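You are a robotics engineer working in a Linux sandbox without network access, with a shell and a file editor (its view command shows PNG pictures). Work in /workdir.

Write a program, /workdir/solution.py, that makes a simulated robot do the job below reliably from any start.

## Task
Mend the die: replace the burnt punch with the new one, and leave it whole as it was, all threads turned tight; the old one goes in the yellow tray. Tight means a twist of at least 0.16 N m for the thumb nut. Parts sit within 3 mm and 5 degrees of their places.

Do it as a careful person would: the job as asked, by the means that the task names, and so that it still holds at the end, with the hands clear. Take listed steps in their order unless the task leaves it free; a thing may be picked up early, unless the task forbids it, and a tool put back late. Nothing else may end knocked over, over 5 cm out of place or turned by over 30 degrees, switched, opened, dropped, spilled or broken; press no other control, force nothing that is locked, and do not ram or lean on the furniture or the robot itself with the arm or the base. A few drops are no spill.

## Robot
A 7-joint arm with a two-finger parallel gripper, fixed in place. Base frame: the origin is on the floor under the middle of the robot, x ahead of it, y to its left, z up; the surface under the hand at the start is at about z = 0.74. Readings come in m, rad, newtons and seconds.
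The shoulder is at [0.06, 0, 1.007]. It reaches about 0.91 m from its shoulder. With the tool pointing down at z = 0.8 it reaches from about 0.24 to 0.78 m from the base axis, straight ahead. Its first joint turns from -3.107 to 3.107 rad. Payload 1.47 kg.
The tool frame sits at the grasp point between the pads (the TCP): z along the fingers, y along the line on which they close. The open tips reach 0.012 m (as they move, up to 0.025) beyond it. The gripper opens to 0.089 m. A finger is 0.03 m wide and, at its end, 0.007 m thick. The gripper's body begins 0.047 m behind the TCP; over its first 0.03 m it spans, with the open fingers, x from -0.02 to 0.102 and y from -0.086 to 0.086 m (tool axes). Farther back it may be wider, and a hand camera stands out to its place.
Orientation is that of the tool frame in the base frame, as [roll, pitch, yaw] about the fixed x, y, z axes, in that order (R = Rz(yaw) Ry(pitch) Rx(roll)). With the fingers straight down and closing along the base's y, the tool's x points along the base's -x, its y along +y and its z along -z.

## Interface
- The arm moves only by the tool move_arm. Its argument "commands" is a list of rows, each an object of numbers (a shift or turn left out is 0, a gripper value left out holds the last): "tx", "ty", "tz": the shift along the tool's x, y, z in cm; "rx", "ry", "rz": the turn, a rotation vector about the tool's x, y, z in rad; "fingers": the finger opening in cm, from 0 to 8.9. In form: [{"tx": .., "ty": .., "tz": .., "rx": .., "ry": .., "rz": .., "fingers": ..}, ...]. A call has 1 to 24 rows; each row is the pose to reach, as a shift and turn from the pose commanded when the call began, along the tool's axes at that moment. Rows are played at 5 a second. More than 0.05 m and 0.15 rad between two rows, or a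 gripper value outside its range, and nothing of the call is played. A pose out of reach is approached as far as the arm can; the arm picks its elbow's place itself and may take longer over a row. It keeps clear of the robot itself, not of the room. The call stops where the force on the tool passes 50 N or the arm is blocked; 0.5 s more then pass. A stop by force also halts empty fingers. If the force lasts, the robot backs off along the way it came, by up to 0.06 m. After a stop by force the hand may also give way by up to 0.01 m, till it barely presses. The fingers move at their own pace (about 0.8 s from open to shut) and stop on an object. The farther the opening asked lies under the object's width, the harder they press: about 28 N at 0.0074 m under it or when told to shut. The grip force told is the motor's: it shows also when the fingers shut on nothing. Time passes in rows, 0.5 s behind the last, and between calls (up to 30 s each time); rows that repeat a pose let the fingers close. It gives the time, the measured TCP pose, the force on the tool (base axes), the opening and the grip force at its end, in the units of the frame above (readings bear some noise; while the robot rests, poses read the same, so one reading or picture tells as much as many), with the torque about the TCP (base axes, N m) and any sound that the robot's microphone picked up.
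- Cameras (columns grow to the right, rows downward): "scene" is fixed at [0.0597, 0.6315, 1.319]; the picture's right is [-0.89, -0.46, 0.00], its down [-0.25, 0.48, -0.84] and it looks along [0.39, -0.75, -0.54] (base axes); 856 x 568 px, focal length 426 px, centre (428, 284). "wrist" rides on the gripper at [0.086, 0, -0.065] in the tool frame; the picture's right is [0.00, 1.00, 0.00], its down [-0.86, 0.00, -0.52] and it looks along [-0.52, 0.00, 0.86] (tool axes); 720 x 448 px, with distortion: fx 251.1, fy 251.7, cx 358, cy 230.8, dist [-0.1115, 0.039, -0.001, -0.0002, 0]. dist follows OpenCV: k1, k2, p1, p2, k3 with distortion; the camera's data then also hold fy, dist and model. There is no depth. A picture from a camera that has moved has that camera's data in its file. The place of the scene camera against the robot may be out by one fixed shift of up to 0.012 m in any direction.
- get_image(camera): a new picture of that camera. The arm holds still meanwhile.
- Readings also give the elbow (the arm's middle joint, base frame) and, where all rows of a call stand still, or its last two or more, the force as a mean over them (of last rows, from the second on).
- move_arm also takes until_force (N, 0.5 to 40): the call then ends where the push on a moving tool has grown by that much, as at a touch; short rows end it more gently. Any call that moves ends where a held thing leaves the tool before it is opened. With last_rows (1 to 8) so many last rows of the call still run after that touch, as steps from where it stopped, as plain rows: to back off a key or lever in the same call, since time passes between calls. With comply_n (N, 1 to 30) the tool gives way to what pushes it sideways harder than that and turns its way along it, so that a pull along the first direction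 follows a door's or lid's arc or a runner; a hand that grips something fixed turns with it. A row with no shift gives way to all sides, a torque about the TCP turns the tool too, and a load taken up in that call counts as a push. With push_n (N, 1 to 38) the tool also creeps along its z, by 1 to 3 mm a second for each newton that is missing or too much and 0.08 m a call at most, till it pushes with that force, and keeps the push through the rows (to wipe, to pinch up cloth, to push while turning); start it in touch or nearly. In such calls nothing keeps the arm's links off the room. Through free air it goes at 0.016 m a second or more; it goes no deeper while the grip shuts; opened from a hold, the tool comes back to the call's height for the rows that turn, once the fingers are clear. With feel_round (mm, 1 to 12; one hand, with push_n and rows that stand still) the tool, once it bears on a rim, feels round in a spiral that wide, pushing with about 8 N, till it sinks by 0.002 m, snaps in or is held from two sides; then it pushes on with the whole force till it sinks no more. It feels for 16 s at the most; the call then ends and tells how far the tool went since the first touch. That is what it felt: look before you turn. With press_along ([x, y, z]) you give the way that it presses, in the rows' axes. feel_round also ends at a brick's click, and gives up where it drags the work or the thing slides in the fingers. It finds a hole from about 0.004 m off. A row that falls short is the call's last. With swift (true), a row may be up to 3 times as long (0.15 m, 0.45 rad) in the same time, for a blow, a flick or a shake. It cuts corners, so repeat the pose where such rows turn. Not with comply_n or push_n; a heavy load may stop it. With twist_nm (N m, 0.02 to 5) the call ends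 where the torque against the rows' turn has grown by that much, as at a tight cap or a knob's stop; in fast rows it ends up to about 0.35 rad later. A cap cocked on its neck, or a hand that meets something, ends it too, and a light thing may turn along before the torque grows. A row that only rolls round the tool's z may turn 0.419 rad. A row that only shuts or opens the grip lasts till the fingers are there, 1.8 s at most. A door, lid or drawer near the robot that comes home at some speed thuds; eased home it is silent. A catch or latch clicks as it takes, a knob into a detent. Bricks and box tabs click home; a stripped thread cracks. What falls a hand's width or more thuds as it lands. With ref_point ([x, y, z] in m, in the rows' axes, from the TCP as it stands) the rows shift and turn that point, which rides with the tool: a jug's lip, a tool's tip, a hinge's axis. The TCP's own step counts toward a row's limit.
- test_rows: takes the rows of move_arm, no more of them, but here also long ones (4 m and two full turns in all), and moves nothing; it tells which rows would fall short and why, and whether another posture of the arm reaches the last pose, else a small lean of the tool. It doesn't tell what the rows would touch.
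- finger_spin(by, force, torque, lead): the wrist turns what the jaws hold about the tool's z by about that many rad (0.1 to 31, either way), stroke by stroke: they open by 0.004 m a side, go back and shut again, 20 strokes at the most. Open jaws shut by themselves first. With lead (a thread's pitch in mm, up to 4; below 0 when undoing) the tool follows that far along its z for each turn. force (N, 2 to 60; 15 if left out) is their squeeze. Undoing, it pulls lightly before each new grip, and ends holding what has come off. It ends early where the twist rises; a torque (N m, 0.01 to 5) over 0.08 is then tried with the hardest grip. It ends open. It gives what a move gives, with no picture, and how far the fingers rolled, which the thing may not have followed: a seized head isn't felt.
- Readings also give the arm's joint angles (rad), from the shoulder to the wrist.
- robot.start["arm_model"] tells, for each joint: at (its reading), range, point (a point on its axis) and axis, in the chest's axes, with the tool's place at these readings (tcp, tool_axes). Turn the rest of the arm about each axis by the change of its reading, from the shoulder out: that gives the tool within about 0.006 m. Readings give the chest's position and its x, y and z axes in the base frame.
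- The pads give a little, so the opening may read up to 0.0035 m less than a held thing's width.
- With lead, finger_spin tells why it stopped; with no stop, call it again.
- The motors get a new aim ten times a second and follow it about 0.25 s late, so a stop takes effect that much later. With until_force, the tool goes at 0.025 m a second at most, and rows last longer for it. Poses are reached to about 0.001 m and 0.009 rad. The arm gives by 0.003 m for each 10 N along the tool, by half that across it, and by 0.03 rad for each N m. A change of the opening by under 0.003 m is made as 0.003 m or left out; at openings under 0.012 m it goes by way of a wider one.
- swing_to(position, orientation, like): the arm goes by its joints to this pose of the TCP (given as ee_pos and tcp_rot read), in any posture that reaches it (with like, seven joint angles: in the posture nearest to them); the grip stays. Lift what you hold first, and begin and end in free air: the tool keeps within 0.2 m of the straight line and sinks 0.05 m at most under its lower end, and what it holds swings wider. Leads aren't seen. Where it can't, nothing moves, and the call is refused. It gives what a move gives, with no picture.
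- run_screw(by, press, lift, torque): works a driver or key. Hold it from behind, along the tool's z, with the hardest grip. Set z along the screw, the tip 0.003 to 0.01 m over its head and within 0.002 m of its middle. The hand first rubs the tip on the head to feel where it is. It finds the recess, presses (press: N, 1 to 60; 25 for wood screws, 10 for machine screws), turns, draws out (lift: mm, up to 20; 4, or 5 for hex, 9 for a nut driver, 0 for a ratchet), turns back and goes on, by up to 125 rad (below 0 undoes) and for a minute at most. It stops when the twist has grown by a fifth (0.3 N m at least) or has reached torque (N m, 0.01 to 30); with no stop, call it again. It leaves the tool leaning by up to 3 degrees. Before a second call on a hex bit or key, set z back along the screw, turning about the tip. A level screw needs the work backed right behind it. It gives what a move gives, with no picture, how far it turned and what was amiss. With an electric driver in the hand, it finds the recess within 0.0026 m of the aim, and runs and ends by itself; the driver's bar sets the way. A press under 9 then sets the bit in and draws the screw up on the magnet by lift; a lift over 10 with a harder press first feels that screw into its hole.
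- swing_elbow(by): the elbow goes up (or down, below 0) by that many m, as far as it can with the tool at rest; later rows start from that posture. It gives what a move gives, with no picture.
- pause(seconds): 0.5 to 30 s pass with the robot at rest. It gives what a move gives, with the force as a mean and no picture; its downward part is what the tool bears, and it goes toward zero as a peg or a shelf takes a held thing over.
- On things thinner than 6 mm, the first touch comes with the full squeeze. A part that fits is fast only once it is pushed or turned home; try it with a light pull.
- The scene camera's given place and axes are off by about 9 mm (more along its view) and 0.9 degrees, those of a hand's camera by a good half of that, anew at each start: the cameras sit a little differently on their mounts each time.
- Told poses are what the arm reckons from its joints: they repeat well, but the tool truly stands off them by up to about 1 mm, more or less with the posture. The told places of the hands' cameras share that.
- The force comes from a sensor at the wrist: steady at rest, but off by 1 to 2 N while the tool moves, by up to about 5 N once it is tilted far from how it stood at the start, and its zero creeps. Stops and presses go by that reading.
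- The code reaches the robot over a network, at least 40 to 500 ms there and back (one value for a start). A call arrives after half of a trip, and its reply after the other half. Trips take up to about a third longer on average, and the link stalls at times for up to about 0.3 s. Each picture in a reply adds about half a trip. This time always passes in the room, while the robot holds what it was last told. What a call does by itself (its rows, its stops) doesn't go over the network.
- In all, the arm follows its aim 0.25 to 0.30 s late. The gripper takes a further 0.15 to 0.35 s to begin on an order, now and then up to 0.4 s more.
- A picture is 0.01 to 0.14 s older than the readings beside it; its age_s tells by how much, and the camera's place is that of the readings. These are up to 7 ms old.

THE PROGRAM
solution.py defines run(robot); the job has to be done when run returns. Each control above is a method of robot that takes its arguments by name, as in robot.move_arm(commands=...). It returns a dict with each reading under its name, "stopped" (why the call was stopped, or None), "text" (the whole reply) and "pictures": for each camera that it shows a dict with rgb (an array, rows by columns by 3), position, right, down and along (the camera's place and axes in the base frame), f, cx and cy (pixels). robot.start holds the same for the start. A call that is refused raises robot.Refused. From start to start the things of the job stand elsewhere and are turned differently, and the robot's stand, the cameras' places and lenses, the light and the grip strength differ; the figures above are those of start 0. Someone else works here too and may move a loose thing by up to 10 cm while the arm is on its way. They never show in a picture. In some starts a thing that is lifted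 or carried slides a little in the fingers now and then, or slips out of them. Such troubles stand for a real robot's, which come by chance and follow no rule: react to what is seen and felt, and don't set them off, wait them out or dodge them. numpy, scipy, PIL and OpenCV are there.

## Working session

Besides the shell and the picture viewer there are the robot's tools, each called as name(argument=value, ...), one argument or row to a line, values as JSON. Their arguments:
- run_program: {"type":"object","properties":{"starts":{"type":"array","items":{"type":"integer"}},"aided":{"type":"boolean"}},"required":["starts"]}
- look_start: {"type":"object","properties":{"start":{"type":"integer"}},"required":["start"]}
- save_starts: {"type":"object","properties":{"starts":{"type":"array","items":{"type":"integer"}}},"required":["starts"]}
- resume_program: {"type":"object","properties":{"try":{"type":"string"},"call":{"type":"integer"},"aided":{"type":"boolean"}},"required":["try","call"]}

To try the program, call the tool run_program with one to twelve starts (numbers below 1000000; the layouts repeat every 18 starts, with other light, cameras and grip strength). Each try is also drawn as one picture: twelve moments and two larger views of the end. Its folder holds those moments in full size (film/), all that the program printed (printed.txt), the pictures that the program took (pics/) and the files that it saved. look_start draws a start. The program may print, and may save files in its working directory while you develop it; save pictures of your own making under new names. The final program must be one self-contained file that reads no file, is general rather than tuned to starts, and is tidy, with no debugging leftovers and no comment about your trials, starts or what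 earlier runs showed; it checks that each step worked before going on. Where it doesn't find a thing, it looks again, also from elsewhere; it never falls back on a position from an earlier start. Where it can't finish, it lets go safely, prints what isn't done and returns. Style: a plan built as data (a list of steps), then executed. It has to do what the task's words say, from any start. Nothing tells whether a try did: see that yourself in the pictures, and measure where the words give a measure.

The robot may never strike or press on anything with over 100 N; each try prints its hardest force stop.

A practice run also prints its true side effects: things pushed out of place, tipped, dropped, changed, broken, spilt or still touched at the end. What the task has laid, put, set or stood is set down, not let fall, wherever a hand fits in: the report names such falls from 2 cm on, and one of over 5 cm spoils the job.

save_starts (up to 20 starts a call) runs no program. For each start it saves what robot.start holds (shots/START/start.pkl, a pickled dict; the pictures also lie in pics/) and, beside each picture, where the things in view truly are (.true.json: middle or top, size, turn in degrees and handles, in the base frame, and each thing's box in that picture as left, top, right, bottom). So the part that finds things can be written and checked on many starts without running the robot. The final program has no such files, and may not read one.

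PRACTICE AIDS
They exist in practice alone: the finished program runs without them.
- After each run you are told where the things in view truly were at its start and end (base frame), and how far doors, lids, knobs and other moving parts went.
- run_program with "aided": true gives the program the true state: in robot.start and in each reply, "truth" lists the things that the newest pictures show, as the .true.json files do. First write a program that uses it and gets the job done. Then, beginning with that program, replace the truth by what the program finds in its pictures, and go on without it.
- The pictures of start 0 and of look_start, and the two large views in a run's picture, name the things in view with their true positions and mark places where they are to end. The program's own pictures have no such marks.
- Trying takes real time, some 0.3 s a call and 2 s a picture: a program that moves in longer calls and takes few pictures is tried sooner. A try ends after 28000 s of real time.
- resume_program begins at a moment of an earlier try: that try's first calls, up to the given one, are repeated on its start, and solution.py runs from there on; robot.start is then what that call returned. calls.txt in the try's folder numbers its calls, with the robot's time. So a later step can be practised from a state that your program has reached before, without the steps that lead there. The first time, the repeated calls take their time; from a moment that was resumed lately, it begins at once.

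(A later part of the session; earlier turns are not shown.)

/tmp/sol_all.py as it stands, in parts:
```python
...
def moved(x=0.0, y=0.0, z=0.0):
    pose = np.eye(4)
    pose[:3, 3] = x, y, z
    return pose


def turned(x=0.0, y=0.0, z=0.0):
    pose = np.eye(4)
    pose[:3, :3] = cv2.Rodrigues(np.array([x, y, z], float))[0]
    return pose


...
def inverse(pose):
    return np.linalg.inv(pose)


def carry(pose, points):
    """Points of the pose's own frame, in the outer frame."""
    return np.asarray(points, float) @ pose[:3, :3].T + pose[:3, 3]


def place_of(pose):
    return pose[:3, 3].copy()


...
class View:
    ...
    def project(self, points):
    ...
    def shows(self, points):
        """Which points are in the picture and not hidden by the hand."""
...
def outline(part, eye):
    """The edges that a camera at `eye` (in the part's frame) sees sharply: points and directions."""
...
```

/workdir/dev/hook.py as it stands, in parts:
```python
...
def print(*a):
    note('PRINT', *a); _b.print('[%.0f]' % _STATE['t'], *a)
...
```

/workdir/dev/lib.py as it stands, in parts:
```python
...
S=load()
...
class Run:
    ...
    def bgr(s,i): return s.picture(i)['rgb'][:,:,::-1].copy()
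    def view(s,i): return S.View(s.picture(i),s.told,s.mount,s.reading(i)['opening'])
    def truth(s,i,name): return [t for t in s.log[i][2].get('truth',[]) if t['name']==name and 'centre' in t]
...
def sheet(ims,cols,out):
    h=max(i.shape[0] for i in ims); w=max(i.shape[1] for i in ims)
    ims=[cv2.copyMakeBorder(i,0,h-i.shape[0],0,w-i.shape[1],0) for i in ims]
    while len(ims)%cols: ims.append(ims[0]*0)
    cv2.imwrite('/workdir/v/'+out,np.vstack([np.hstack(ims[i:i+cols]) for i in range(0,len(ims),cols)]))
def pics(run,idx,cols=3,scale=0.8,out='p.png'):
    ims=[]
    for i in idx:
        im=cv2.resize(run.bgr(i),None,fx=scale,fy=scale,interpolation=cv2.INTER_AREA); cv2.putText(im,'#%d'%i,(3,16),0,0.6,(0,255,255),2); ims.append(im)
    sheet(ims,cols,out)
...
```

run_program(
  starts=[25,26,28,31,5,15,22,29],
  aided=true,
)

```text
start 25: the program ran to its end; ended at 983 s after 419 calls; force stops 0; side effects: none; picture: runs/018_start25/film.png
truly, at the start (base frame, m): flange pilot middle [0.66, 0.14, 0.775], turned -90.0 degrees; punch plate middle [0.66, 0.14, 0.832], turned -90.0 degrees; black backing bar middle [0.66, 0.14, 0.862], turned -90.0 degrees; blue top plate middle [0.66, 0.14, 0.874], turned -90.0 degrees; silver punch middle [0.66, 0.186, 0.828], turned -90.0 degrees; new punch middle [0.549, -0.085, 0.769], turned 109.0 degrees; die anvil middle [0.66, 0.186, 0.771], turned -90.0 degrees; die spring middle [0.66, 0.228, 0.797], turned -90.0 degrees; die anvil middle [0.66, 0.094, 0.771], turned -90.0 degrees; die spring middle [0.66, 0.052, 0.797], turned -90.0 degrees; thumb nut middle [0.66, 0.228, 0.891], turned -90.0 degrees; thumb nut middle [0.66, 0.052, 0.891], turned -90.0 degrees; yellow tray top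 [0.691, 0.388, 0.744], turned -92.0 degrees
truly, at the end (base frame, m): flange pilot middle [0.66, 0.14, 0.775], turned -90.0 degrees; punch plate middle [0.66, 0.14, 0.832], turned -90.0 degrees; black backing bar middle [0.66, 0.141, 0.862], turned -90.0 degrees; blue top plate middle [0.661, 0.141, 0.874], turned -90.0 degrees; silver punch middle [0.66, 0.186, 0.828], turned -90.0 degrees; die anvil middle [0.66, 0.186, 0.771], turned -90.0 degrees; die spring middle [0.66, 0.228, 0.797], turned -90.0 degrees; die anvil middle [0.66, 0.094, 0.771], turned -90.0 degrees; die spring middle [0.66, 0.052, 0.797], turned -90.0 degrees; thumb nut middle [0.66, 0.228, 0.891], turned -51.0 degrees; thumb nut middle [0.66, 0.052, 0.891], turned -60.0 degrees; burnt punch middle [0.679, 0.387, 0.773], turned -114.0 degrees; yellow tray top [0.691, 0.388, 0.744], turned -92.0 degrees; yellow tray middle [0.691, 0.388, 0.757], turned -92.0 degrees; leaflet middle [0.884, 0.111, 0.873], turned -86.0 degrees
[980] The die is mended.

start 26: the program ran to its end; ended at 1388 s after 626 calls; force stops 0; side effects: none; picture: runs/018_start26/film.png
truly, at the start (base frame, m): flange pilot middle [0.495, -0.368, 0.775], turned -135.0 degrees; punch plate middle [0.495, -0.368, 0.832], turned -135.0 degrees; black backing bar middle [0.495, -0.368, 0.862], turned -135.0 degrees; blue top plate middle [0.495, -0.368, 0.874], turned -135.0 degrees; silver punch middle [0.527, -0.335, 0.828], turned -135.0 degrees; new punch middle [0.533, -0.507, 0.769], turned -134.0 degrees; die anvil middle [0.527, -0.335, 0.771], turned -135.0 degrees; die spring middle [0.557, -0.306, 0.797], turned -135.0 degrees; die anvil middle [0.462, -0.4, 0.771], turned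 -135.0 degrees; die spring middle [0.433, -0.43, 0.797], turned -135.0 degrees; thumb nut middle [0.557, -0.306, 0.891], turned -135.0 degrees; thumb nut middle [0.433, -0.43, 0.891], turned -135.0 degrees; burnt punch middle [0.462, -0.4, 0.828], turned -135.0 degrees; yellow tray top [0.68, -0.202, 0.744], turned -151.0 degrees; tape measure middle [0.198, -0.382, 0.773], turned -136.0 degrees
truly, at the end (base frame, m): punch plate middle [0.495, -0.368, 0.832], turned -135.0 degrees; black backing bar middle [0.495, -0.368, 0.862], turned -135.0 degrees; blue top plate middle [0.495, -0.368, 0.874], turned -135.0 degrees; die spring middle [0.557, -0.306, 0.797], turned -135.0 degrees; die spring middle [0.433, -0.43, 0.797], turned -135.0 degrees; thumb nut middle [0.557, -0.306, 0.891], turned -93.0 degrees; thumb nut middle [0.433, -0.43, 0.891], turned -19.0 degrees; burnt punch middle [0.68, -0.202, 0.773], turned -130.0 degrees; yellow tray top [0.68, -0.202, 0.744], turned -151.0 degrees; yellow tray middle [0.68, -0.202, 0.757], turned -151.0 degrees
[577] put the backing bar back: the backing bar did not go home
[662] put the backing bar back: the backing bar did not go home
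[750] put the backing bar back: the backing bar did not go home
[831] put the backing bar back: the backing bar did not go home
[916] put the backing bar back: the backing bar did not go home
[1385] The die is mended.

start 28: the program ran to its end; ended at 1072 s after 448 calls; force stops 0; side effects: none; picture: runs/018_start28/film.png
truly, at the start (base frame, m): flange pilot middle [0.71, 0.14, 0.775], turned -90.0 degrees; punch plate middle [0.71, 0.14, 0.832], turned -90.0 degrees; black backing bar middle [0.71, 0.14, 0.862], turned -90.0 degrees; blue top plate middle [0.71, 0.14, 0.874], turned -90.0 degrees; silver punch middle [0.71, 0.186, 0.828], turned -90.0 degrees; new punch middle [0.78, -0.094, 0.769], turned -168.0 degrees; die anvil middle [0.71, 0.186, 0.771], turned -90.0 degrees; die spring middle [0.71, 0.228, 0.797], turned -90.0 degrees; die anvil middle [0.71, 0.094, 0.771], turned -90.0 degrees; die spring middle [0.71, 0.052, 0.797], turned -90.0 degrees; thumb nut middle [0.71, 0.228, 0.891], turned -90.0 degrees; thumb nut middle [0.71, 0.052, 0.891], turned -90.0 degrees; burnt punch middle [0.71, 0.094, 0.828], turned -90.0 degrees; yellow tray top [0.702, 0.407, 0.744], turned -62.0 degrees
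truly, at the end (base frame, m): flange pilot middle [0.71, 0.14, 0.775], turned -90.0 degrees; punch plate middle [0.71, 0.14, 0.832], turned -90.0 degrees; black backing bar middle [0.71, 0.141, 0.862], turned -90.0 degrees; blue top plate middle [0.711, 0.141, 0.874], turned -90.0 degrees; silver punch middle [0.71, 0.186, 0.828], turned -90.0 degrees; new punch middle [0.711, 0.094, 0.828], turned 147.0 degrees; die anvil middle [0.71, 0.186, 0.771], turned -90.0 degrees; die spring middle [0.71, 0.228, 0.797], turned -90.0 degrees; die anvil middle [0.71, 0.094, 0.771], turned -90.0 degrees; die spring middle [0.71, 0.052, 0.797], turned -90.0 degrees; thumb nut middle [0.71, 0.228, 0.891], turned -52.0 degrees; thumb nut middle [0.71, 0.052, 0.891], turned -59.0 degrees; burnt punch middle [0.692, 0.4, 0.773], turned -148.0 degrees; yellow tray top [0.702, 0.407, 0.744], turned -62.0 degrees; yellow tray middle [0.702, 0.407, 0.757], turned -62.0 degrees; leaflet middle [0.941, 0.181, 0.873], turned -96.0 degrees
[379] take off the top plate: the top plate slipped out of the fingers
[653] put the top plate back: the top plate is not where it was
[1069] The die is mended.

start 31: the program ran to its end; ended at 996 s after 445 calls; force stops 0; side effects: none; picture: runs/018_start31/film.png
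truly, at the start (base frame, m): flange pilot middle [0.66, 0.29, 0.775], turned -90.0 degrees; punch plate middle [0.66, 0.29, 0.832], turned -90.0 degrees; black backing bar middle [0.66, 0.29, 0.862], turned -90.0 degrees; blue top plate middle [0.66, 0.29, 0.874], turned -90.0 degrees; silver punch middle [0.66, 0.336, 0.828], turned -90.0 degrees; new punch middle [0.671, 0.076, 0.769], turned 135.0 degrees; die anvil middle [0.66, 0.336, 0.771], turned -90.0 degrees; die spring middle [0.66, 0.378, 0.797], turned -90.0 degrees; die anvil middle [0.66, 0.244, 0.771], turned -90.0 degrees; die spring middle [0.66, 0.202, 0.797], turned -90.0 degrees; thumb nut middle [0.66, 0.378, 0.891], turned -90.0 degrees; thumb nut middle [0.66, 0.202, 0.891], turned -90.0 degrees; burnt punch middle [0.66, 0.244, 0.828], turned -90.0 degrees; yellow tray top [0.647, 0.573, 0.744], turned -105.0 degrees; tape measure middle [0.46, 0.07, 0.773], turned -91.0 degrees
truly, at the end (base frame, m): flange pilot middle [0.66, 0.29, 0.775], turned -90.0 degrees; punch plate middle [0.66, 0.29, 0.832], turned -90.0 degrees; black backing bar middle [0.66, 0.291, 0.862], turned -90.0 degrees; blue top plate middle [0.66, 0.291, 0.874], turned -90.0 degrees; silver punch middle [0.66, 0.336, 0.828], turned -90.0 degrees; new punch middle [0.66, 0.245, 0.828], turned -150.0 degrees; die anvil middle [0.66, 0.336, 0.771], turned -90.0 degrees; die spring middle [0.66, 0.378, 0.797], turned -90.0 degrees; die anvil middle [0.66, 0.244, 0.771], turned -90.0 degrees; die spring middle [0.66, 0.202, 0.797], turned -90.0 degrees; thumb nut middle [0.66, 0.378, 0.891], turned -88.0 degrees; thumb nut middle [0.66, 0.202, 0.891], turned -26.0 degrees; burnt punch middle [0.642, 0.549, 0.773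], turned 44.0 degrees; yellow tray top [0.647, 0.573, 0.744], turned -105.0 degrees; yellow tray middle [0.647, 0.573, 0.757], turned -105.0 degrees
[821] start the right thumb nut: the right thumb nut slipped out of the fingers
[994] The die is mended.

start 5: the program ran to its end; ended at 1005 s after 418 calls; force stops 0; side effects: none; picture: runs/018_start5/film.png
truly, at the start (base frame, m): flange pilot middle [0.601, -0.403, 0.775], turned -135.0 degrees; punch plate middle [0.601, -0.403, 0.832], turned -135.0 degrees; black backing bar middle [0.601, -0.403, 0.862], turned -135.0 degrees; blue top plate middle [0.601, -0.403, 0.874], turned -135.0 degrees; silver punch middle [0.633, -0.371, 0.828], turned -135.0 degrees; new punch middle [0.546, -0.592, 0.769], turned 6.0 degrees; die anvil middle [0.633, -0.371, 0.771], turned -135.0 degrees; die spring middle [0.663, -0.341, 0.797], turned -135.0 degrees; die anvil middle [0.568, -0.436, 0.771], turned -135.0 degrees; die spring middle [0.539, -0.465, 0.797], turned -135.0 degrees; thumb nut middle [0.663, -0.341, 0.891], turned -135.0 degrees; thumb nut middle [0.539, -0.465, 0.891], turned -135.0 degrees; burnt punch middle [0.568, -0.436, 0.828], turned -135.0 degrees; yellow tray top [0.726, -0.206, 0.744], turned -128.0 degrees; tape measure middle [0.304, -0.417, 0.773], turned -136.0 degrees; green solenoid valve middle [0.258, -0.647, 0.765], turned -133.0 degrees
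truly, at the end (base frame, m): flange pilot middle [0.601, -0.403, 0.775], turned -135.0 degrees; punch plate middle [0.601, -0.403, 0.832], turned -135.0 degrees; black backing bar middle [0.602, -0.403, 0.862], turned -135.0 degrees; blue top plate middle [0.601, -0.404, 0.874], turned -135.0 degrees; silver punch middle [0.633, -0.371, 0.828], turned -135.0 degrees; new punch middle [0.568, -0.436, 0.828], turned -99.0 degrees; die anvil middle [0.633, -0.371, 0.771], turned -135.0 degrees; die spring middle [0.663, -0.341, 0.797], turned -135.0 degrees; die anvil middle [0.568, -0.436, 0.771], turned -135.0 degrees; die spring middle [0.539, -0.465, 0.797], turned -135.0 degrees; thumb nut middle [0.663, -0.341, 0.891], turned -114.0 degrees; thumb nut middle [0.539, -0.465, 0.891], turned -23.0 degrees; burnt punch middle [0.726, -0.207, 0.773], turned -128.0 degrees; yellow tray top [0.726, -0.206, 0.744], turned -128.0 degrees; yellow tray middle [0.726, -0.206, 0.757], turned -128.0 degrees
[1003] The die is mended.

start 15: the program ran to its end; ended at 1311 s after 555 calls; force stops 0; side effects: none; picture: runs/018_start15/film.png
truly, at the start (base frame, m): flange pilot middle [0.636, -0.368, 0.775], turned -135.0 degrees; punch plate middle [0.636, -0.368, 0.832], turned -135.0 degrees; black backing bar middle [0.636, -0.368, 0.862], turned -135.0 degrees; blue top plate middle [0.636, -0.368, 0.874], turned -135.0 degrees; silver punch middle [0.669, -0.335, 0.828], turned -135.0 degrees; new punch middle [0.423, -0.492, 0.769], turned 71.0 degrees; die anvil middle [0.669, -0.335, 0.771], turned -135.0 degrees; die spring middle [0.699, -0.306, 0.797], turned -135.0 degrees; die anvil middle [0.604, -0.4, 0.771], turned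 -135.0 degrees; die spring middle [0.574, -0.43, 0.797], turned -135.0 degrees; thumb nut middle [0.699, -0.306, 0.891], turned -135.0 degrees; thumb nut middle [0.574, -0.43, 0.891], turned -135.0 degrees; burnt punch middle [0.604, -0.4, 0.828], turned -135.0 degrees; yellow tray top [0.745, -0.148, 0.744], turned -159.0 degrees; tape measure middle [0.339, -0.382, 0.773], turned -136.0 degrees
truly, at the end (base frame, m): flange pilot middle [0.636, -0.368, 0.775], turned -135.0 degrees; punch plate middle [0.636, -0.369, 0.832], turned -135.0 degrees; black backing bar middle [0.637, -0.368, 0.862], turned -135.0 degrees; blue top plate middle [0.637, -0.368, 0.874], turned -135.0 degrees; silver punch middle [0.669, -0.336, 0.828], turned -135.0 degrees; new punch middle [0.604, -0.402, 0.828], turned -56.0 degrees; die anvil middle [0.669, -0.335, 0.771], turned -135.0 degrees; die spring middle [0.699, -0.306, 0.797], turned -135.0 degrees; die anvil middle [0.604, -0.4, 0.771], turned -135.0 degrees; die spring middle [0.574, -0.43, 0.797], turned -135.0 degrees; thumb nut middle [0.699, -0.306, 0.891], turned -39.0 degrees; thumb nut middle [0.574, -0.43, 0.891], turned -17.0 degrees; burnt punch middle [0.746, -0.148, 0.773], turned -124.0 degrees; yellow tray top [0.745, -0.148, 0.744], turned -159.0 degrees; yellow tray middle [0.745, -0.148, 0.757], turned -159.0 degrees
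[189] take off the right thumb nut: the right thumb nut slipped out of the fingers
[349] take off the left thumb nut: the left thumb nut slipped out of the fingers
[616] put the new punch in: the new punch did not go home
[712] put the new punch in: the new punch did not go home
[829] put the backing bar back: the arm was stopped on its way
[841] put the backing bar back: the backing bar slipped out of the fingers
[1308] The die is mended.

start 22: the program ran to its end; ended at 951 s after 436 calls; force stops 0; side effects: none; picture: runs/018_start22/film.png
truly, at the start (base frame, m): flange pilot middle [0.71, 0.04, 0.775], turned -90.0 degrees; punch plate middle [0.71, 0.04, 0.832], turned -90.0 degrees; black backing bar middle [0.71, 0.04, 0.862], turned -90.0 degrees; blue top plate middle [0.71, 0.04, 0.874], turned -90.0 degrees; silver punch middle [0.71, 0.086, 0.828], turned -90.0 degrees; new punch middle [0.592, -0.16, 0.769], turned 72.0 degrees; die anvil middle [0.71, 0.086, 0.771], turned -90.0 degrees; die spring middle [0.71, 0.128, 0.797], turned -90.0 degrees; die anvil middle [0.71, -0.006, 0.771], turned -90.0 degrees; die spring middle [0.71, -0.048, 0.797], turned -90.0 degrees; thumb nut middle [0.71, 0.128, 0.891], turned -90.0 degrees; thumb nut middle [0.71, -0.048, 0.891], turned -90.0 degrees; burnt punch middle [0.71, -0.006, 0.828], turned -90.0 degrees; yellow tray top [0.749, 0.286, 0.744], turned -116.0 degrees
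truly, at the end (base frame, m): flange pilot middle [0.71, 0.04, 0.775], turned -90.0 degrees; punch plate middle [0.71, 0.04, 0.832], turned -90.0 degrees; black backing bar middle [0.71, 0.041, 0.862], turned -90.0 degrees; blue top plate middle [0.71, 0.041, 0.874], turned -90.0 degrees; silver punch middle [0.71, 0.086, 0.828], turned -90.0 degrees; new punch middle [0.71, -0.006, 0.828], turned 72.0 degrees; die anvil middle [0.71, 0.086, 0.771], turned -90.0 degrees; die spring middle [0.71, 0.128, 0.797], turned -90.0 degrees; die anvil middle [0.71, -0.006, 0.771], turned -90.0 degrees; die spring middle [0.71, -0.048, 0.797], turned -90.0 degrees; thumb nut middle [0.71, 0.128, 0.891], turned -63.0 degrees; thumb nut middle [0.71, -0.048, 0.891], turned -63.0 degrees; burnt punch middle [0.739, 0.263, 0.773], turned -12.0 degrees; yellow tray top [0.749, 0.286, 0.744], turned -116.0 degrees; yellow tray middle [0.749, 0.286, 0.757], turned -116.0 degrees
[619] start the left thumb nut: the left thumb nut slipped out of the fingers
[948] The die is mended.

start 29: the program ran to its end; ended at 1058 s after 502 calls; force stops 0; side effects: none; picture: runs/018_start29/film.png
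truly, at the start (base frame, m): flange pilot middle [0.61, 0.24, 0.775], turned -90.0 degrees; punch plate middle [0.61, 0.24, 0.832], turned -90.0 degrees; black backing bar middle [0.61, 0.24, 0.862], turned -90.0 degrees; blue top plate middle [0.61, 0.24, 0.874], turned -90.0 degrees; silver punch middle [0.61, 0.286, 0.828], turned -90.0 degrees; new punch middle [0.529, 0.066, 0.769], turned 151.0 degrees; die anvil middle [0.61, 0.286, 0.771], turned -90.0 degrees; die spring middle [0.61, 0.328, 0.797], turned -90.0 degrees; die anvil middle [0.61, 0.194, 0.771], turned -90.0 degrees; die spring middle [0.61, 0.152, 0.797], turned -90.0 degrees; thumb nut middle [0.61, 0.328, 0.891], turned -90.0 degrees; thumb nut middle [0.61, 0.152, 0.891], turned -90.0 degrees; burnt punch middle [0.61, 0.194, 0.828], turned -90.0 degrees; yellow tray top [0.62, 0.464, 0.744], turned -99.0 degrees; tape measure middle [0.41, 0.02, 0.773], turned -91.0 degrees; green solenoid valve middle [0.54, -0.175, 0.765], turned -88.0 degrees
truly, at the end (base frame, m): flange pilot middle [0.61, 0.24, 0.775], turned -90.0 degrees; punch plate middle [0.61, 0.24, 0.832], turned -90.0 degrees; black backing bar middle [0.47, 0.241, 0.745], turned -90.0 degrees; blue top plate middle [0.38, 0.241, 0.747], turned -90.0 degrees; silver punch middle [0.61, 0.286, 0.828], turned -90.0 degrees; new punch middle [0.61, 0.194, 0.828], turned -103.0 degrees; die anvil middle [0.61, 0.286, 0.771], turned -90.0 degrees; die spring middle [0.61, 0.328, 0.797], turned -90.0 degrees; die anvil middle [0.61, 0.194, 0.771], turned -90.0 degrees; die spring middle [0.61, 0.152, 0.797], turned -90.0 degrees; thumb nut middle [0.445, 0.411, 0.749], turned 177.0 degrees; thumb nut middle [0.371,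 0.41, 0.749], turned -169.0 degrees; burnt punch middle [0.616, 0.439, 0.773], turned -66.0 degrees; yellow tray top [0.62, 0.464, 0.744], turned -99.0 degrees; tape measure middle [0.41, 0.02, 0.773], turned -91.0 degrees; yellow tray middle [0.62, 0.464, 0.757], turned -99.0 degrees
[606] put the backing bar back: the backing bar did not go home
[691] put the backing bar back: the backing bar did not go home
[776] put the backing bar back: the backing bar did not go home
[860] put the backing bar back: the backing bar did not go home
[948] put the backing bar back: the backing bar did not go home
[1034] put the backing bar back: the backing bar did not go home
[1034] Not done: put the backing bar back; put the top plate back; start the left thumb nut; turn the left thumb nut tight; start the right thumb nut; turn the right thumb nut tight; see that the burnt punch is still in the tray.
```

```bash
cd /workdir; awk '/== put the backing bar back/{f=1} f' runs/018_start29/notes.txt | head -30 | cut -c1-230; cd dev; python - <<'E'
from lib import *
r=Run('018_start29'); i=int(re.search(r'#(\d+)\] PRINT.*did not go',r.txt).group(1))
for k in range(i-16,i):
    n,kw,x=r.log[k]
    if n=='get_image': print(k,'pic',r.truth(k,'black backing bar')); continue
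    print(k,len(kw.get('commands',[])),kw.get('until_force'),x['ee_pos'],x['tcp_rot'],x['ft_force'],x['wrist_torque'],(x['stopped'] or '')[:40])
E
```

```text
[ 540 #246] == put the backing bar back
[ 545 #249]    sight backing bar -> [<backing bar [0.4705 0.2405 0.7398]/[ 0.  0. 90.] 2.18>, <backing bar [0.4707 0.2406 0.7388]/[-0.8  0.1 90. ] 1.99>] 
[ 550 #251]    sight backing bar -> [<backing bar [0.4708 0.2403 0.7398]/[ 0.  0. 90.] 2.19>, <backing bar [0.4708 0.2407 0.7391]/[-0.3  0.6 90. ] 1.99>] 
[ 550 #251]    find backing bar -> <backing bar [0.4708 0.2403 0.7398]/[ 0.  0. 90.] 2.19> 
[ 550 #251]    best_hold <backing bar [0.4708 0.2403 0.7398]/[ 0.  0. 90.] 2.19> -> [0.4708 0.2403 0.7663]/[-180.    0.  -90.] 
[ 571 #259]    sight_hold -> [-0.0011  0.      0.0265]/[180.   -0.2 179.9]  TRUE off [-1.1 -0.5 -0.3] tilt 0
[ 579 #264]    sight_hold -> [-0.0029 -0.0028  0.0159]/[180.   -0.9 179.9]  TRUE off [-0.3  0.3 -0.7] tilt 0
[ 579 #264]    has_slid -> True [-0.0018 -0.0028  0.0159]/[180.   -0.8 179.9]
[ 581 #265]    bring -> [0.6069 0.2382 0.8727]/[180.    0.8 -90.1] 
[ 594 #272]    sight_hold -> [-0.0034 -0.0032  0.0138]/[180.   -1.8 179.9]  TRUE off [ 1.   2.8 10. ] tilt 1
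[ 594 #272]    has_slid -> True [-0.0023 -0.0032  0.0138]/[180.   -1.7 179.9]
[ 596 #273]    bring -> [0.6065 0.2376 0.8705]/[180.    1.7 -90.1] 
[ 605 #279]    sight_hold -> [-0.0036 -0.0036  0.0124]/[180.   -1.5 179.9]  TRUE off [ 1.5  3.4 12. ] tilt 1
[ 605 #279]    has_slid -> True [-0.0024 -0.0036  0.0125]/[180.   -1.4 179.9]
[ 606 #280]    bring -> [0.6061 0.2375 0.8692]/[180.    1.4 -90.1] 
[ 606 #280] PRINT put the backing bar back: the backing bar did not go home
[ 617 #284]    sight_hold -> [-0.001  -0.      0.0289]/[180.   -0.9 179.9]  TRUE off [ 2.6  3.4 16. ] tilt 0
[ 617 #284]    has_slid -> True [ 0.0001 -0.      0.0289]/[180.   -0.8 179.9]
[ 619 #285]    bring -> [0.4697 0.24   0.7687]/[180.    0.8 -90.1] 
[ 624 #288]    release -> None z 0.7688
[ 634 #293]    sight backing bar -> [<backing bar [0.4701 0.2401 0.7398]/[ 0.   0.  89.7] 2.19>, <backing bar [0.47   0.2402 0.7394]/[ 0.6  0.1 89.7] 1.99>] 
[ 638 #295]    sight backing bar -> [<backing bar [0.4701 0.2402 0.7398]/[ 0.   0.  89.7] 2.20>, <backing bar [0.47   0.2404 0.7391]/[ 1.   0.3 89.7] 2.00>] 
[ 638 #295]    find backing bar -> <backing bar [0.4701 0.2402 0.7398]/[ 0.   0.  89.7] 2.20> 
[ 638 #295]    best_hold <backing bar [0.4701 0.2402 0.7398]/[ 0.   0.  89.7] 2.20> -> [0.4701 0.2402 0.7663]/[180.    0.  -90.3] 
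[ 660 #303]    sight_hold -> [-0.001   0.0001  0.0272]/[180.   -0.5 180. ]  TRUE off [-0.1 -0.1 -0.2] tilt 0
[ 668 #308]    sight_hold -> [-0.003  -0.0027  0.016 ]/[180.   -0.9 180. ]  TRUE off [-0.6 -0.5 -0.2] tilt 0
[ 668 #308]    has_slid -> True [-0.0018 -0.0027  0.0153]/[180.   -0.3 180. ]
[ 670 #309]    bring -> [0.607  0.2383 0.8721]/[180.    0.3 -90.1] 
[ 680 #315]    sight_hold -> [-0.0037 -0.0036  0.012 ]/[180.   -0.7 180. ]  TRUE off [ 1.5  2.9 10.2] tilt 1
[ 680 #315]    has_slid -> True [-0.0025 -0.0037  0.0113]/[180.   -0.2 180. ]
264 3 None [0.6069, 0.238, 0.9168] [3.138, 0.01, -1.572] [0.2, 0.0, -3.7] [-0.02, 0.05, 0.01] 
265 20 8 [0.6091, 0.2386, 0.8835] [-3.135, 0.012, -1.569] [5.2, 1.2, 1.6] [-0.07, -0.03, 0.1] 
266 5 8 [0.6091, 0.2388, 0.8832] [-3.135, 0.005, -1.569] [3.1, -0.3, -2.1] [-0.05, 0.04, 0.05] stopped in row 3: the force on the tool 
267 7 20 [0.6061, 0.2382, 0.9168] [3.138, 0.012, -1.569] [-0.2, -0.2, -4.0] [0.0, 0.01, 0.0] 
268 3 None [0.6066, 0.2387, 0.944] [3.138, 0.012, -1.569] [0.2, -0.1, -3.8] [-0.01, 0.05, 0.01] 
269 3 None [0.6068, 0.2386, 0.9443] [3.138, 0.012, -1.569] [0.1, 0.0, -3.9] [-0.02, 0.04, 0.01] 
270 4 10 [0.6069, 0.2379, 0.9169] [-3.136, 0.012, -1.569] [0.2, -0.2, -3.9] [0.01, 0.05, 0.01] 
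271 pic [{'name': 'black backing bar', 'centre': [0.607, 0.239, 0.896], 'size': [0.216, 0.032, 0.01], 'yaw': -90.0, 'tilt': 1, 'foot_top_z': [0.89, 0.902]}]
272 3 None [0.6062, 0.2374, 0.9153] [-3.14, 0.03, -1.569] [0.1, -0.2, -4.0] [0.02, 0.04, 0.01] 
273 20 8 [0.6078, 0.2377, 0.9013] [-3.134, 0.023, -1.562] [3.5, 0.5, -1.6] [-0.04, -0.04, 0.18] stopped in row 12: the force on the tool
274 3 20 [0.6065, 0.2371, 0.9149] [3.141, 0.028, -1.572] [0.1, -0.3, -3.9] [0.01, 0.04, 0.0] 
275 3 None [0.6068, 0.2376, 0.9436] [3.141, 0.028, -1.572] [0.1, 0.0, -4.1] [-0.02, 0.02, 0.01] 
276 3 None [0.6069, 0.2376, 0.944] [3.141, 0.028, -1.572] [0.2, 0.0, -3.9] [-0.03, 0.05, 0.01] 
277 4 10 [0.6062, 0.2375, 0.9148] [3.141, 0.028, -1.572] [0.4, 0.0, -3.6] [-0.02, 0.08, 0.01] 
278 pic [{'name': 'black backing bar', 'centre': [0.606, 0.239, 0.894], 'size': [0.216, 0.032, 0.01], 'yaw': -90.0, 'tilt': 1, 'foot_top_z': [0.887, 0.9]}]
279 3 None [0.6062, 0.2376, 0.9139] [3.141, 0.028, -1.572] [0.3, 0.2, -3.9] [-0.04, 0.07, 0.01] 
```

```bash
cd /workdir/dev; cat > t13.py <<'E'
from lib import *
def ov(r,i,part,in_hand):
    v=r.view(i); im=r.bgr(i); im=np.clip(255*(im/255.)**0.6,0,255).astype(np.uint8); pose=v.tool@in_hand
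    pts,_=S.outline(part,S.carry(S.inverse(pose),S.place_of(v.camera))); P=S.carry(pose,pts)
    for p,ok in zip(v.project(P),v.shows(P)):
        if ok: cv2.circle(im,tuple(np.rint(p).astype(int)),1,(0,0,255),-1)
    return im
r=Run('018_start29')
ih=S.moved(-0.0011,0,0.0265)@S.turned(x=np.pi)@S.turned(z=np.pi)
r2=Run('018_start26'); k=[int(m.group(1))-1 for m in re.finditer(r'#(\d+)\]\s+sight_hold',r2.txt[r2.txt.index('== put the backing bar back'):])]
sheet([ov(r,258,S.BAR,ih),ov(r,263,S.BAR,ih),ov(r2,k[0],S.BAR,ih),ov(r2,k[1],S.BAR,ih)],2,'p.png')
E
python t13.py; grep -h -A1 "sight_hold" /workdir/runs/018_start*/notes.txt | grep -c "has_slid -> True"; for s in 25 28 31 5 15 22; do echo $s; grep -B1 "has_slid -> True" /workdir/runs/018_start$s/notes.txt | cut -c1-130; done
```

```text
42
25
28
[ 333 #145]    sight_hold -> [-0.0028 -0.0001  0.0302]/[-180.    -0.1    0. ]  TRUE off [1.3 0.2 0.7] tilt 0
[ 333 #145]    has_slid -> True [ 0.0016 -0.      0.0263]/[-180.    3.    0.]
31
5
15
[ 396 #175]    sight_hold -> [-0.004  -0.0003  0.0342]/[-180.    -0.3   -0. ]  TRUE off [-0.4 -0.2  4.1] tilt 0
[ 396 #175]    has_slid -> True [ 0.0007 -0.0003  0.0311]/[-180.     0.3    0. ]
--
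[ 694 #304]    sight_hold -> [-0.0062 -0.0003  0.0787]/[180.    0.5  -0. ]  TRUE off [-1.2 -0.2  6.4] tilt 0
[ 694 #304]    has_slid -> True [0.0001 0.0001 0.071 ]/[180.   -0.5   0. ]
22
```

View /workdir/v/p.png

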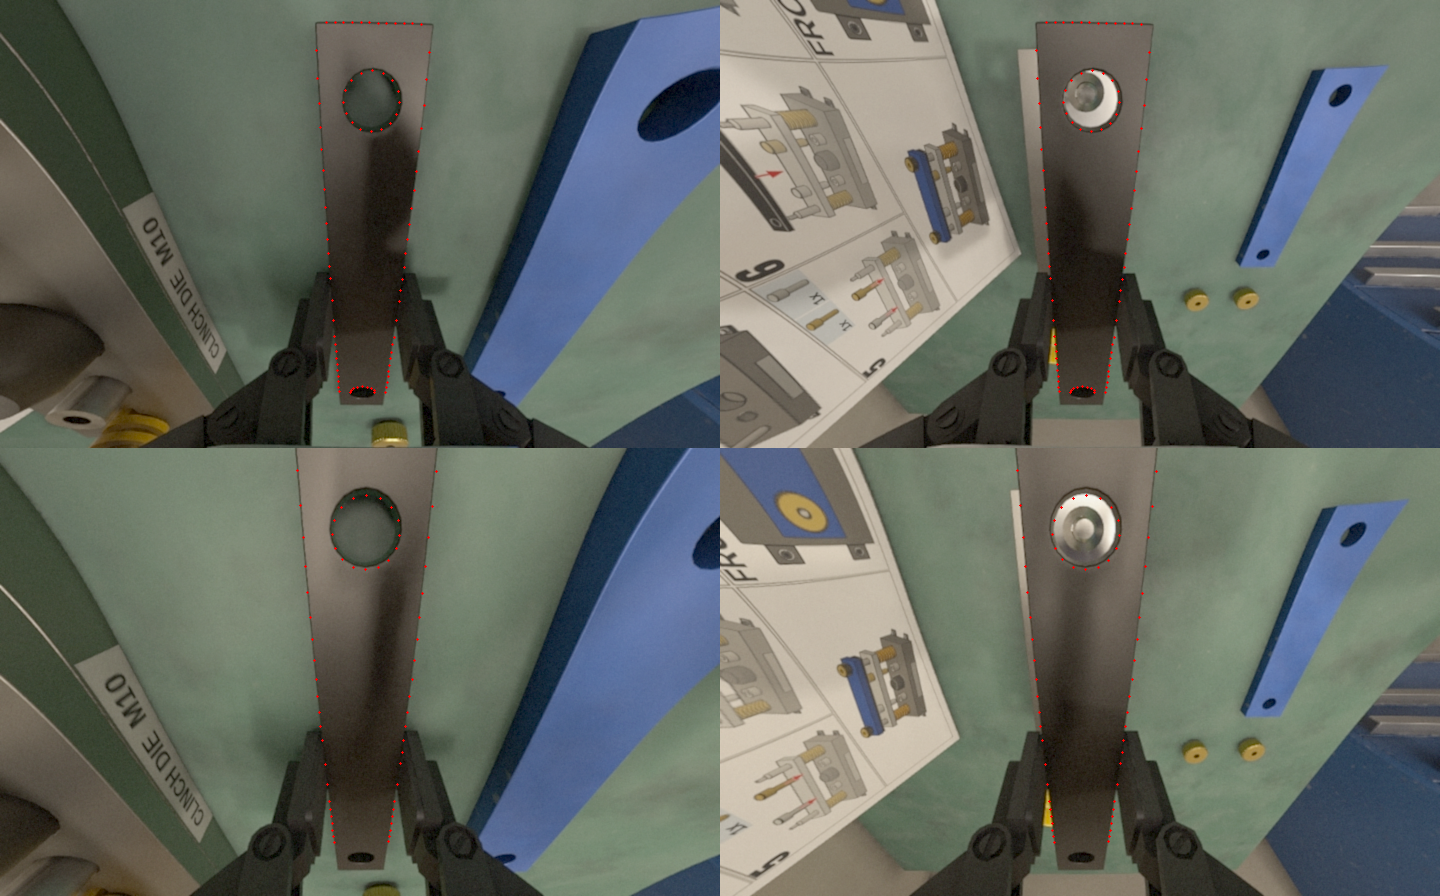

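```bash
cd /workdir; awk '/== put the new punch in/{f=1} /== put the top plate/{f=0} f' runs/018_start15/notes.txt | grep -v " sight \| find " | cut -c1-200; cd dev; python - <<'E'
from lib import *
r=Run('018_start15'); i=int(re.search(r'#(\d+)\] PRINT.*did not go',r.txt).group(1))
i2=int(re.search(r'#(\d+)\] PRINT.*was stopped',r.txt).group(1))
for k in list(range(i-18,i-4))+list(range(i2-3,i2+7)):
    n,kw,x=r.log[k]
    if n=='get_image': print(k,'pic',[(t['centre'],t['tilt']) for t in r.truth(k,'new punch' if k<i else 'black backing bar')]); continue
    print(k,len(kw.get('commands',[])),kw.get('until_force'),x['ee_pos'],x['tcp_rot'],x['ft_force'],x['opening'],(x['stopped'] or '')[:60])
E
```

```text
[ 541 #242] == put the new punch in
[ 552 #246]    best_hold <new punch [ 0.4227 -0.492   0.7403]/[0. 0. 0.] 2.20> -> [ 0.4227 -0.492   0.8083]/[180.   0. -60.] 
[ 569 #253]    sight_hold -> [-0.006  -0.0006  0.076 ]/[-180.     0.8    0. ]  TRUE off [-0.5 -0.2  3.2] tilt 0
[ 581 #258]    sight_hold -> [-0.0083 -0.0004  0.0765]/[-180.    -1.2   -0. ]  TRUE off [-0.8  0.1  3.8] tilt 0
[ 581 #258]    has_slid -> False [0.     0.0002 0.068 ]/[-180.    -0.1   -0. ]
[ 581 #258]    bring -> [ 0.6036 -0.4003  0.8673]/[180.   -0.1  45. ] 
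[ 599 #265]    sight_hold -> [-0.0068 -0.0004  0.0762]/[-180.     0.3    0. ]  TRUE off [-0.8  0.3  3.5] tilt 1
[ 599 #265]    has_slid -> False [0.     0.0002 0.068 ]/[-180.    -0.1   -0. ]
[ 599 #265]    bring -> [ 0.6036 -0.4003  0.8673]/[180.   -0.1  45. ] 
[ 616 #272]    sight_hold -> [-0.0075 -0.0004  0.076 ]/[-180.   -1.   -0.]  TRUE off [-0.3 -0.3  3.5] tilt 1
[ 616 #272]    has_slid -> False [0.     0.0002 0.068 ]/[-180.    -0.1   -0. ]
[ 616 #272]    bring -> [ 0.6036 -0.4003  0.8673]/[180.   -0.1  45. ] 
[ 616 #272] PRINT put the new punch in: the new punch did not go home
[ 628 #276]    sight_hold -> [-0.0052 -0.0004  0.0744]/[-180.    -0.3   -0. ]  TRUE off [-0.7 -0.5  3.3] tilt 0
[ 628 #276]    has_slid -> False [0.     0.0002 0.068 ]/[-180.    -0.1   -0. ]
[ 628 #276]    bring -> [ 0.4225 -0.4919  0.8083]/[180.   -0.1  30. ] 
[ 634 #279]    release -> None z 0.8113
[ 647 #285]    best_hold <new punch [ 0.4224 -0.4924  0.7403]/[0. 0. 0.] 2.20> -> [ 0.4224 -0.4924  0.8083]/[180.   0. -60.] 
[ 664 #292]    sight_hold -> [-0.0063 -0.0003  0.0757]/[180.   1.  -0.]  TRUE off [-1.3 -0.9  3.1] tilt 2
[ 676 #297]    sight_hold -> [-0.0066 -0.0001  0.0757]/[180.    0.6  -0. ]  TRUE off [-1.5 -1.1  3.8] tilt 2
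[ 676 #297]    has_slid -> False [0.     0.0002 0.068 ]/[180.   0.  -0.]
[ 676 #297]    bring -> [ 0.6037 -0.4002  0.8673]/[-180.    0.   45.] 
[ 694 #304]    sight_hold -> [-0.0062 -0.0003  0.0787]/[180.    0.5  -0. ]  TRUE off [-1.2 -0.2  6.4] tilt 0
[ 694 #304]    has_slid -> True [0.0001 0.0001 0.071 ]/[180.   -0.5   0. ]
[ 696 #305]    bring -> [ 0.6033 -0.4008  0.8703]/[-180.    -0.5   45. ] 
[ 712 #312]    sight_hold -> [-0.0084 -0.0003  0.0791]/[180.   -1.5   0. ]  TRUE off [-1.7 -0.2  3.2] tilt 1
[ 712 #312]    has_slid -> False [0.0001 0.0001 0.071 ]/[180.   -0.5   0. ]
[ 712 #312]    bring -> [ 0.6033 -0.4008  0.8703]/[-180.    -0.5   45. ] 
[ 712 #312] PRINT put the new punch in: the new punch did not go home
[ 724 #316]    sight_hold -> [-0.0056 -0.0004  0.0773]/[180.   -0.8   0. ]  TRUE off [-1.2 -0.8  3.5] tilt 1
[ 724 #316]    has_slid -> False [0.0001 0.0001 0.071 ]/[180.   -0.5   0. ]
[ 724 #316]    bring -> [ 0.422  -0.4923  0.8113]/[-180.    -0.5   30. ] 
[ 730 #319]    release -> None z 0.8142
[ 743 #325]    best_hold <new punch [ 0.4217 -0.4929  0.7403]/[0. 0. 0.] 2.20> -> [ 0.4217 -0.4929  0.8083]/[180.   0. -15.] 
[ 759 #332]    sight_hold -> [-0.0055 -0.0001  0.0742]/[180.    0.9  -0. ]  TRUE off [-0.4 -1.3  3.1] tilt 4
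[ 770 #337]    sight_hold -> [-0.0071 -0.      0.0758]/[180.    1.1  -0. ]  TRUE off [-1.5 -1.2  2.8] tilt 4
[ 770 #337]    has_slid -> False [0.0001 0.     0.068 ]/[180.   0.  -0.]
[ 770 #337]    bring -> [ 0.6038 -0.4004  0.8673]/[-180.    0.   45.] 
[ 780 #340]    release -> None z 0.8698
[ 782 #341] == put the backing bar back
[ 792 #346]    best_hold <backing bar [ 0.5381 -0.2693  0.7403]/[ 0.   0.  44.8] 1.97> -> [ 0.5381 -0.2693  0.7668]/[ 180.     0.  -135.2] 
[ 813 #353]    sight_hold -> None 
[ 821 #357]    has_slid -> False [-0.      0.0001  0.0265]/[ 180.   -0. -180.]
[ 821 #357]    bring -> [ 0.6364 -0.3679  0.8838]/[ 180.    0. -135.] 
[ 829 #362] PRINT put the backing bar back: the arm was stopped on its way
[ 840 #365]    has_slid -> False [-0.      0.0001  0.0265]/[ 180.   -0. -180.]
[ 840 #365]    bring -> [ 0.5374 -0.2689  0.7668]/[ 180.    0. -135.] 
[ 841 #366] STOP stopped in row 3: the held thing left the tool; the commanded pose is now the measured one [0.5389, -0.2689, 0.7854]
[ 841 #366] PRINT put the backing bar back: the backing bar slipped out of the fingers
[ 853 #371]    best_hold <backing bar [ 0.4693 -0.3309  0.7403]/[ 0.   0.  44.1] 1.96> -> [ 0.4693 -0.3309  0.7668]/[-180.     0.  -135.9] 
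[ 874 #378]    sight_hold -> [-0.0007 -0.0002  0.0269]/[-180.     0.2 -180. ]  TRUE off [ 0.3 -0.1  0.9] tilt 0
[ 882 #383]    sight_hold -> None  TRUE off [-0.9  0.1  1.1] tilt 0
[ 882 #383]    has_slid -> False [-0.0001 -0.0002  0.0265]/[-180.    -0.1 -180. ]
[ 882 #383]    bring -> [ 0.6362 -0.3678  0.8838]/[-180.     0.1 -135. ] 
[ 891 #386]    release -> None z 0.8843
254 7 None [0.4227, -0.4919, 0.9862] [-3.142, 0.002, -1.049] [0.0, -0.1, -1.6] 0.0221 
255 19 None [0.6037, -0.4, 0.9864] [3.141, 0.0, 0.784] [0.4, -0.2, -1.6] 0.0216 
256 7 10 [0.6033, -0.4003, 0.9198] [3.141, 0.0, 0.784] [0.3, 0.0, -1.6] 0.0216 
257 pic [([0.603, -0.401, 0.877], 0)]
258 20 8 [0.6042, -0.4007, 0.88] [3.141, 0.0, 0.784] [0.0, -0.1, -1.7] 0.0216 
259 9 8 [0.6044, -0.4005, 0.8705] [3.141, 0.0, 0.784] [-0.1, -0.1, -0.1] 0.0216 stopped in row 9: the force on the tool changed by as much a
260 10 20 [0.6043, -0.4, 0.9185] [3.141, 0.0, 0.784] [0.2, -0.5, -1.4] 0.0216 
261 4 None [0.6036, -0.4007, 0.9866] [3.136, -0.002, 0.784] [0.0, -0.3, -1.7] 0.0216 
262 3 None [0.6037, -0.4005, 0.9861] [3.136, -0.002, 0.784] [-0.2, 0.0, -1.8] 0.0216 
263 7 10 [0.6039, -0.4, 0.9195] [3.136, -0.002, 0.784] [-0.1, -0.3, -1.5] 0.0216 
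264 pic [([0.604, -0.401, 0.877], 1)]
265 20 8 [0.6041, -0.3997, 0.8798] [3.136, -0.002, 0.784] [-0.3, -0.5, -1.5] 0.0216 
266 9 8 [0.6042, -0.4006, 0.8704] [3.136, -0.002, 0.784] [-0.3, -0.2, 0.1] 0.0216 stopped in row 9: the force on the tool changed by as much a
267 10 20 [0.6037, -0.4006, 0.9192] [3.136, -0.002, 0.784] [-0.1, -0.4, -1.4] 0.0216 
359 3 None [0.6354, -0.3651, 0.9418] [3.124, -0.017, -2.365] [-4.4, 2.2, -3.5] 0.0355 
360 3 None [0.6348, -0.3672, 0.9433] [3.133, 0.002, -2.358] [-6.1, 4.5, -2.5] 0.0355 
361 3 10 [0.6365, -0.3655, 0.9399] [3.129, -0.005, -2.358] [-0.9, 0.5, -2.4] 0.0352 stopped in row 3: the force on the tool changed by as much a
362 3 None [0.6355, -0.3655, 0.9434] [3.126, -0.005, -2.358] [-3.3, 0.9, -3.5] 0.0343 
363 7 None [0.5387, -0.2684, 0.9444] [3.141, 0.001, -2.351] [-0.2, -1.3, -2.8] 0.0319 
364 11 10 [0.5384, -0.2678, 0.7937] [3.136, 0.002, -2.353] [0.0, 0.1, -2.2] 0.0319 
365 5 4 [0.5389, -0.2689, 0.7854] [3.136, 0.003, -2.353] [-0.3, -0.7, -0.2] 0.0 stopped in row 3: the held thing left the tool; the commande
366 7 None [0.5393, -0.2693, 0.9433] [3.136, 0.003, -2.353] [-0.4, -0.1, -0.4] 0.0 
367 19 None [0.4643, -0.2277, 0.95] [-3.14, 0.0, -0.508] [-0.5, -0.5, -0.3] 0.0703 
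368 pic [([0.47, -0.331, 0.745], 0)]
```

```bash
cd /workdir/dev; python - <<'E'
from lib import *
r=Run('018_start15')
for k in list(range(246,254))+list(range(345,360)):
    n,kw,x=r.log[k]
    if n=='get_image': print(k,'pic',[(t['centre'],t['tilt'],t['yaw']) for t in r.truth(k,'new punch' if k<300 else 'black backing bar')]); continue
    print(k,len(kw.get('commands',[])),kw.get('until_force'),x['ee_pos'],x['tcp_rot'],x['ft_force'],x['opening'],(x['stopped'] or '')[:60])
pics(r,[343,345,349,352,366+2,252],3,0.7)
E
```

```text
246 4 None [0.4235, -0.4918, 0.9432] [3.138, 0.003, -1.042] [-0.3, -0.2, -0.8] 0.04 
247 8 10 [0.4222, -0.4923, 0.8482] [3.138, 0.003, -1.042] [0.0, -0.4, -0.6] 0.04 
248 pic [([0.423, -0.492, 0.769], 0, 71.0)]
249 3 None [0.4229, -0.4916, 0.8484] [3.141, -0.005, -1.051] [0.1, -0.3, -0.5] 0.04 
250 11 5 [0.4228, -0.4914, 0.8101] [-3.14, -0.007, -1.049] [-1.1, 1.3, 3.0] 0.04 
251 2 None [0.4231, -0.4923, 0.8112] [-3.14, -0.002, -1.051] [-0.6, 0.8, 4.8] 0.0221 
252 pic [([0.423, -0.492, 0.769], 0, 71.0)]
253 4 20 [0.4228, -0.4922, 0.8233] [-3.142, 0.002, -1.049] [0.3, -0.3, -1.7] 0.0221 
345 pic [([0.538, -0.269, 0.745], 0, -135.0)]
346 19 None [0.5383, -0.2691, 0.9431] [3.14, 0.0, -2.36] [-0.3, -0.2, -0.2] 0.0499 
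347 10 10 [0.5382, -0.2693, 0.8065] [3.14, 0.002, -2.36] [-0.2, -0.3, -0.3] 0.0499 
348 pic [([0.486, -0.328, 0.745], 0, -135.0)]
349 3 None [0.5382, -0.2694, 0.8067] [3.14, 0.002, -2.358] [-0.1, -0.3, -0.1] 0.0499 
350 10 5 [0.5384, -0.2695, 0.7663] [3.14, 0.0, -2.358] [-0.4, -0.6, -0.1] 0.0499 
351 2 None [0.538, -0.2691, 0.7672] [3.141, 0.0, -2.356] [0.2, -0.9, 0.9] 0.0319 
352 pic [([0.483, -0.325, 0.745], 0, -135.0)]
353 4 20 [0.5382, -0.2689, 0.7821] [3.14, 0.0, -2.36] [-0.1, -0.3, -4.4] 0.0319 
354 7 None [0.5381, -0.269, 0.9444] [3.138, 0.004, -2.36] [-0.4, -0.6, -5.4] 0.0319 
355 7 None [0.6322, -0.3645, 0.9427] [3.109, -0.014, -2.361] [-7.3, 5.1, -1.8] 0.0384 
356 3 10 [0.6372, -0.3658, 0.9349] [3.13, -0.004, -2.358] [-3.8, 4.8, 5.7] 0.0396 
357 20 8 [0.6365, -0.3646, 0.9213] [3.115, -0.014, -2.363] [-2.1, 1.7, -0.2] 0.0384 stopped in row 12: the force on the tool changed by as much 
358 2 20 [0.6361, -0.3651, 0.927] [3.115, -0.014, -2.363] [-3.2, 1.9, -2.1] 0.0372 
359 3 None [0.6354, -0.3651, 0.9418] [3.124, -0.017, -2.365] [-4.4, 2.2, -3.5] 0.0355 Traceback (most recent call last):
  File "<stdin>", line 7, in <module>
  File "/workdir/dev/lib.py", line 53, in pics
    im=cv2.resize(run.bgr(i),None,fx=scale,fy=scale,interpolation=cv2.INTER_AREA); cv2.putText(im,'#%d'%i,(3,16),0,0.6,(0,255,255),2); ims.append(im)
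                  ~~~~~~~^^^
  File "/workdir/dev/lib.py", line 35, in bgr
    def bgr(s,i): return s.picture(i)['rgb'][:,:,::-1].copy()
                         ~~~~~~~~~^^^
  File "/workdir/dev/lib.py", line 34, in picture
    p=dict(s.log[i][2]['pictures']['wrist']); p['rgb']=cv2.imdecode(p['rgb'],1); return p
           ~~~~~~~~~~~~~~~~~~~~~~~^^^^^^^^^
KeyError: 'wrist'
```

View /workdir/v/p.png

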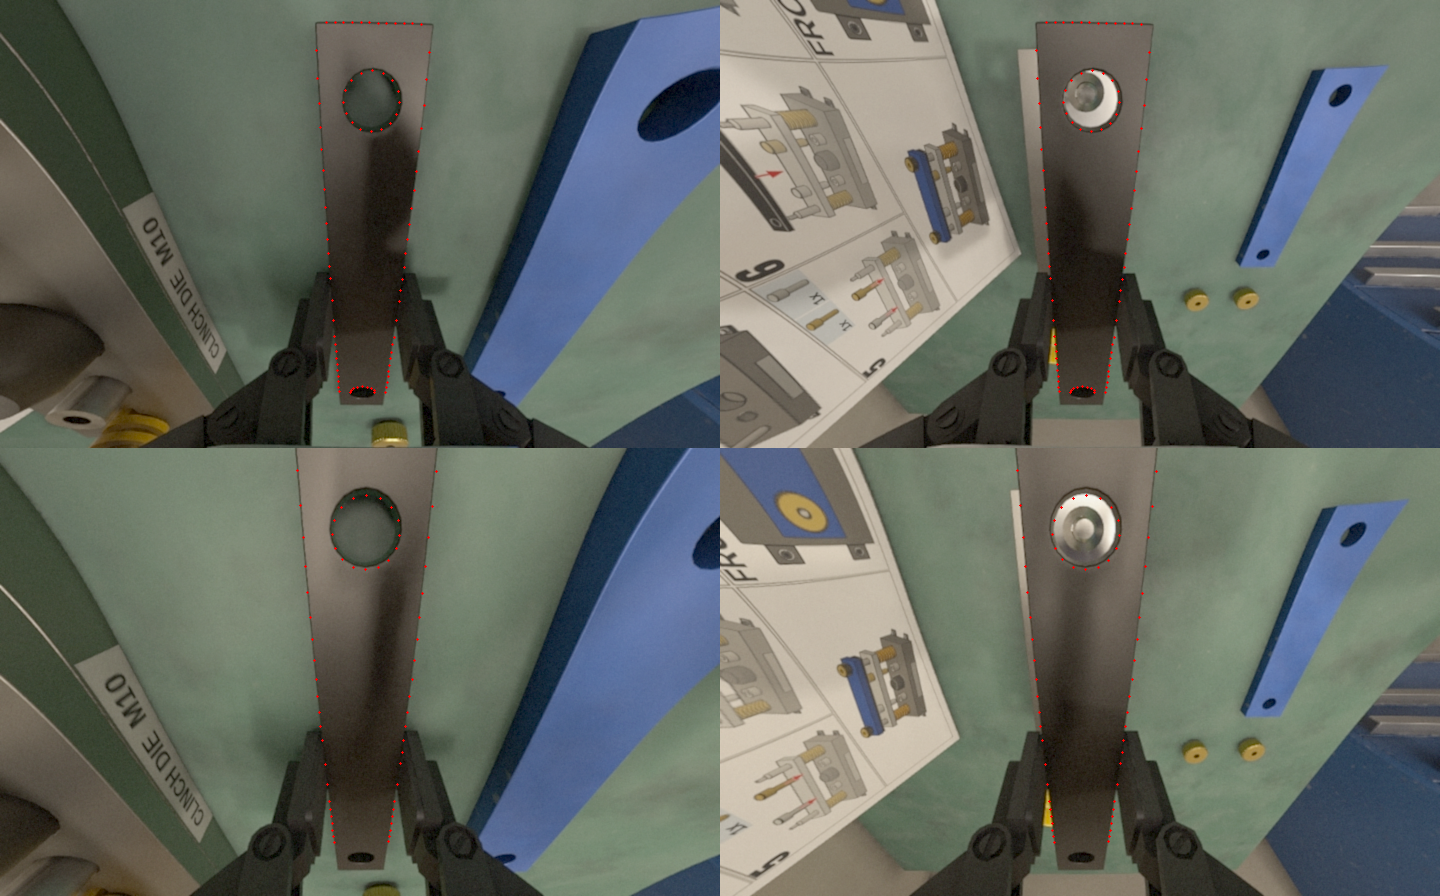

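```bash
cd /workdir/dev; python - <<'E'
from lib import *
r=Run('018_start15')
pics(r,[245,248,252,345,348,352],3,0.7)
E
```

```text
(no output)
```

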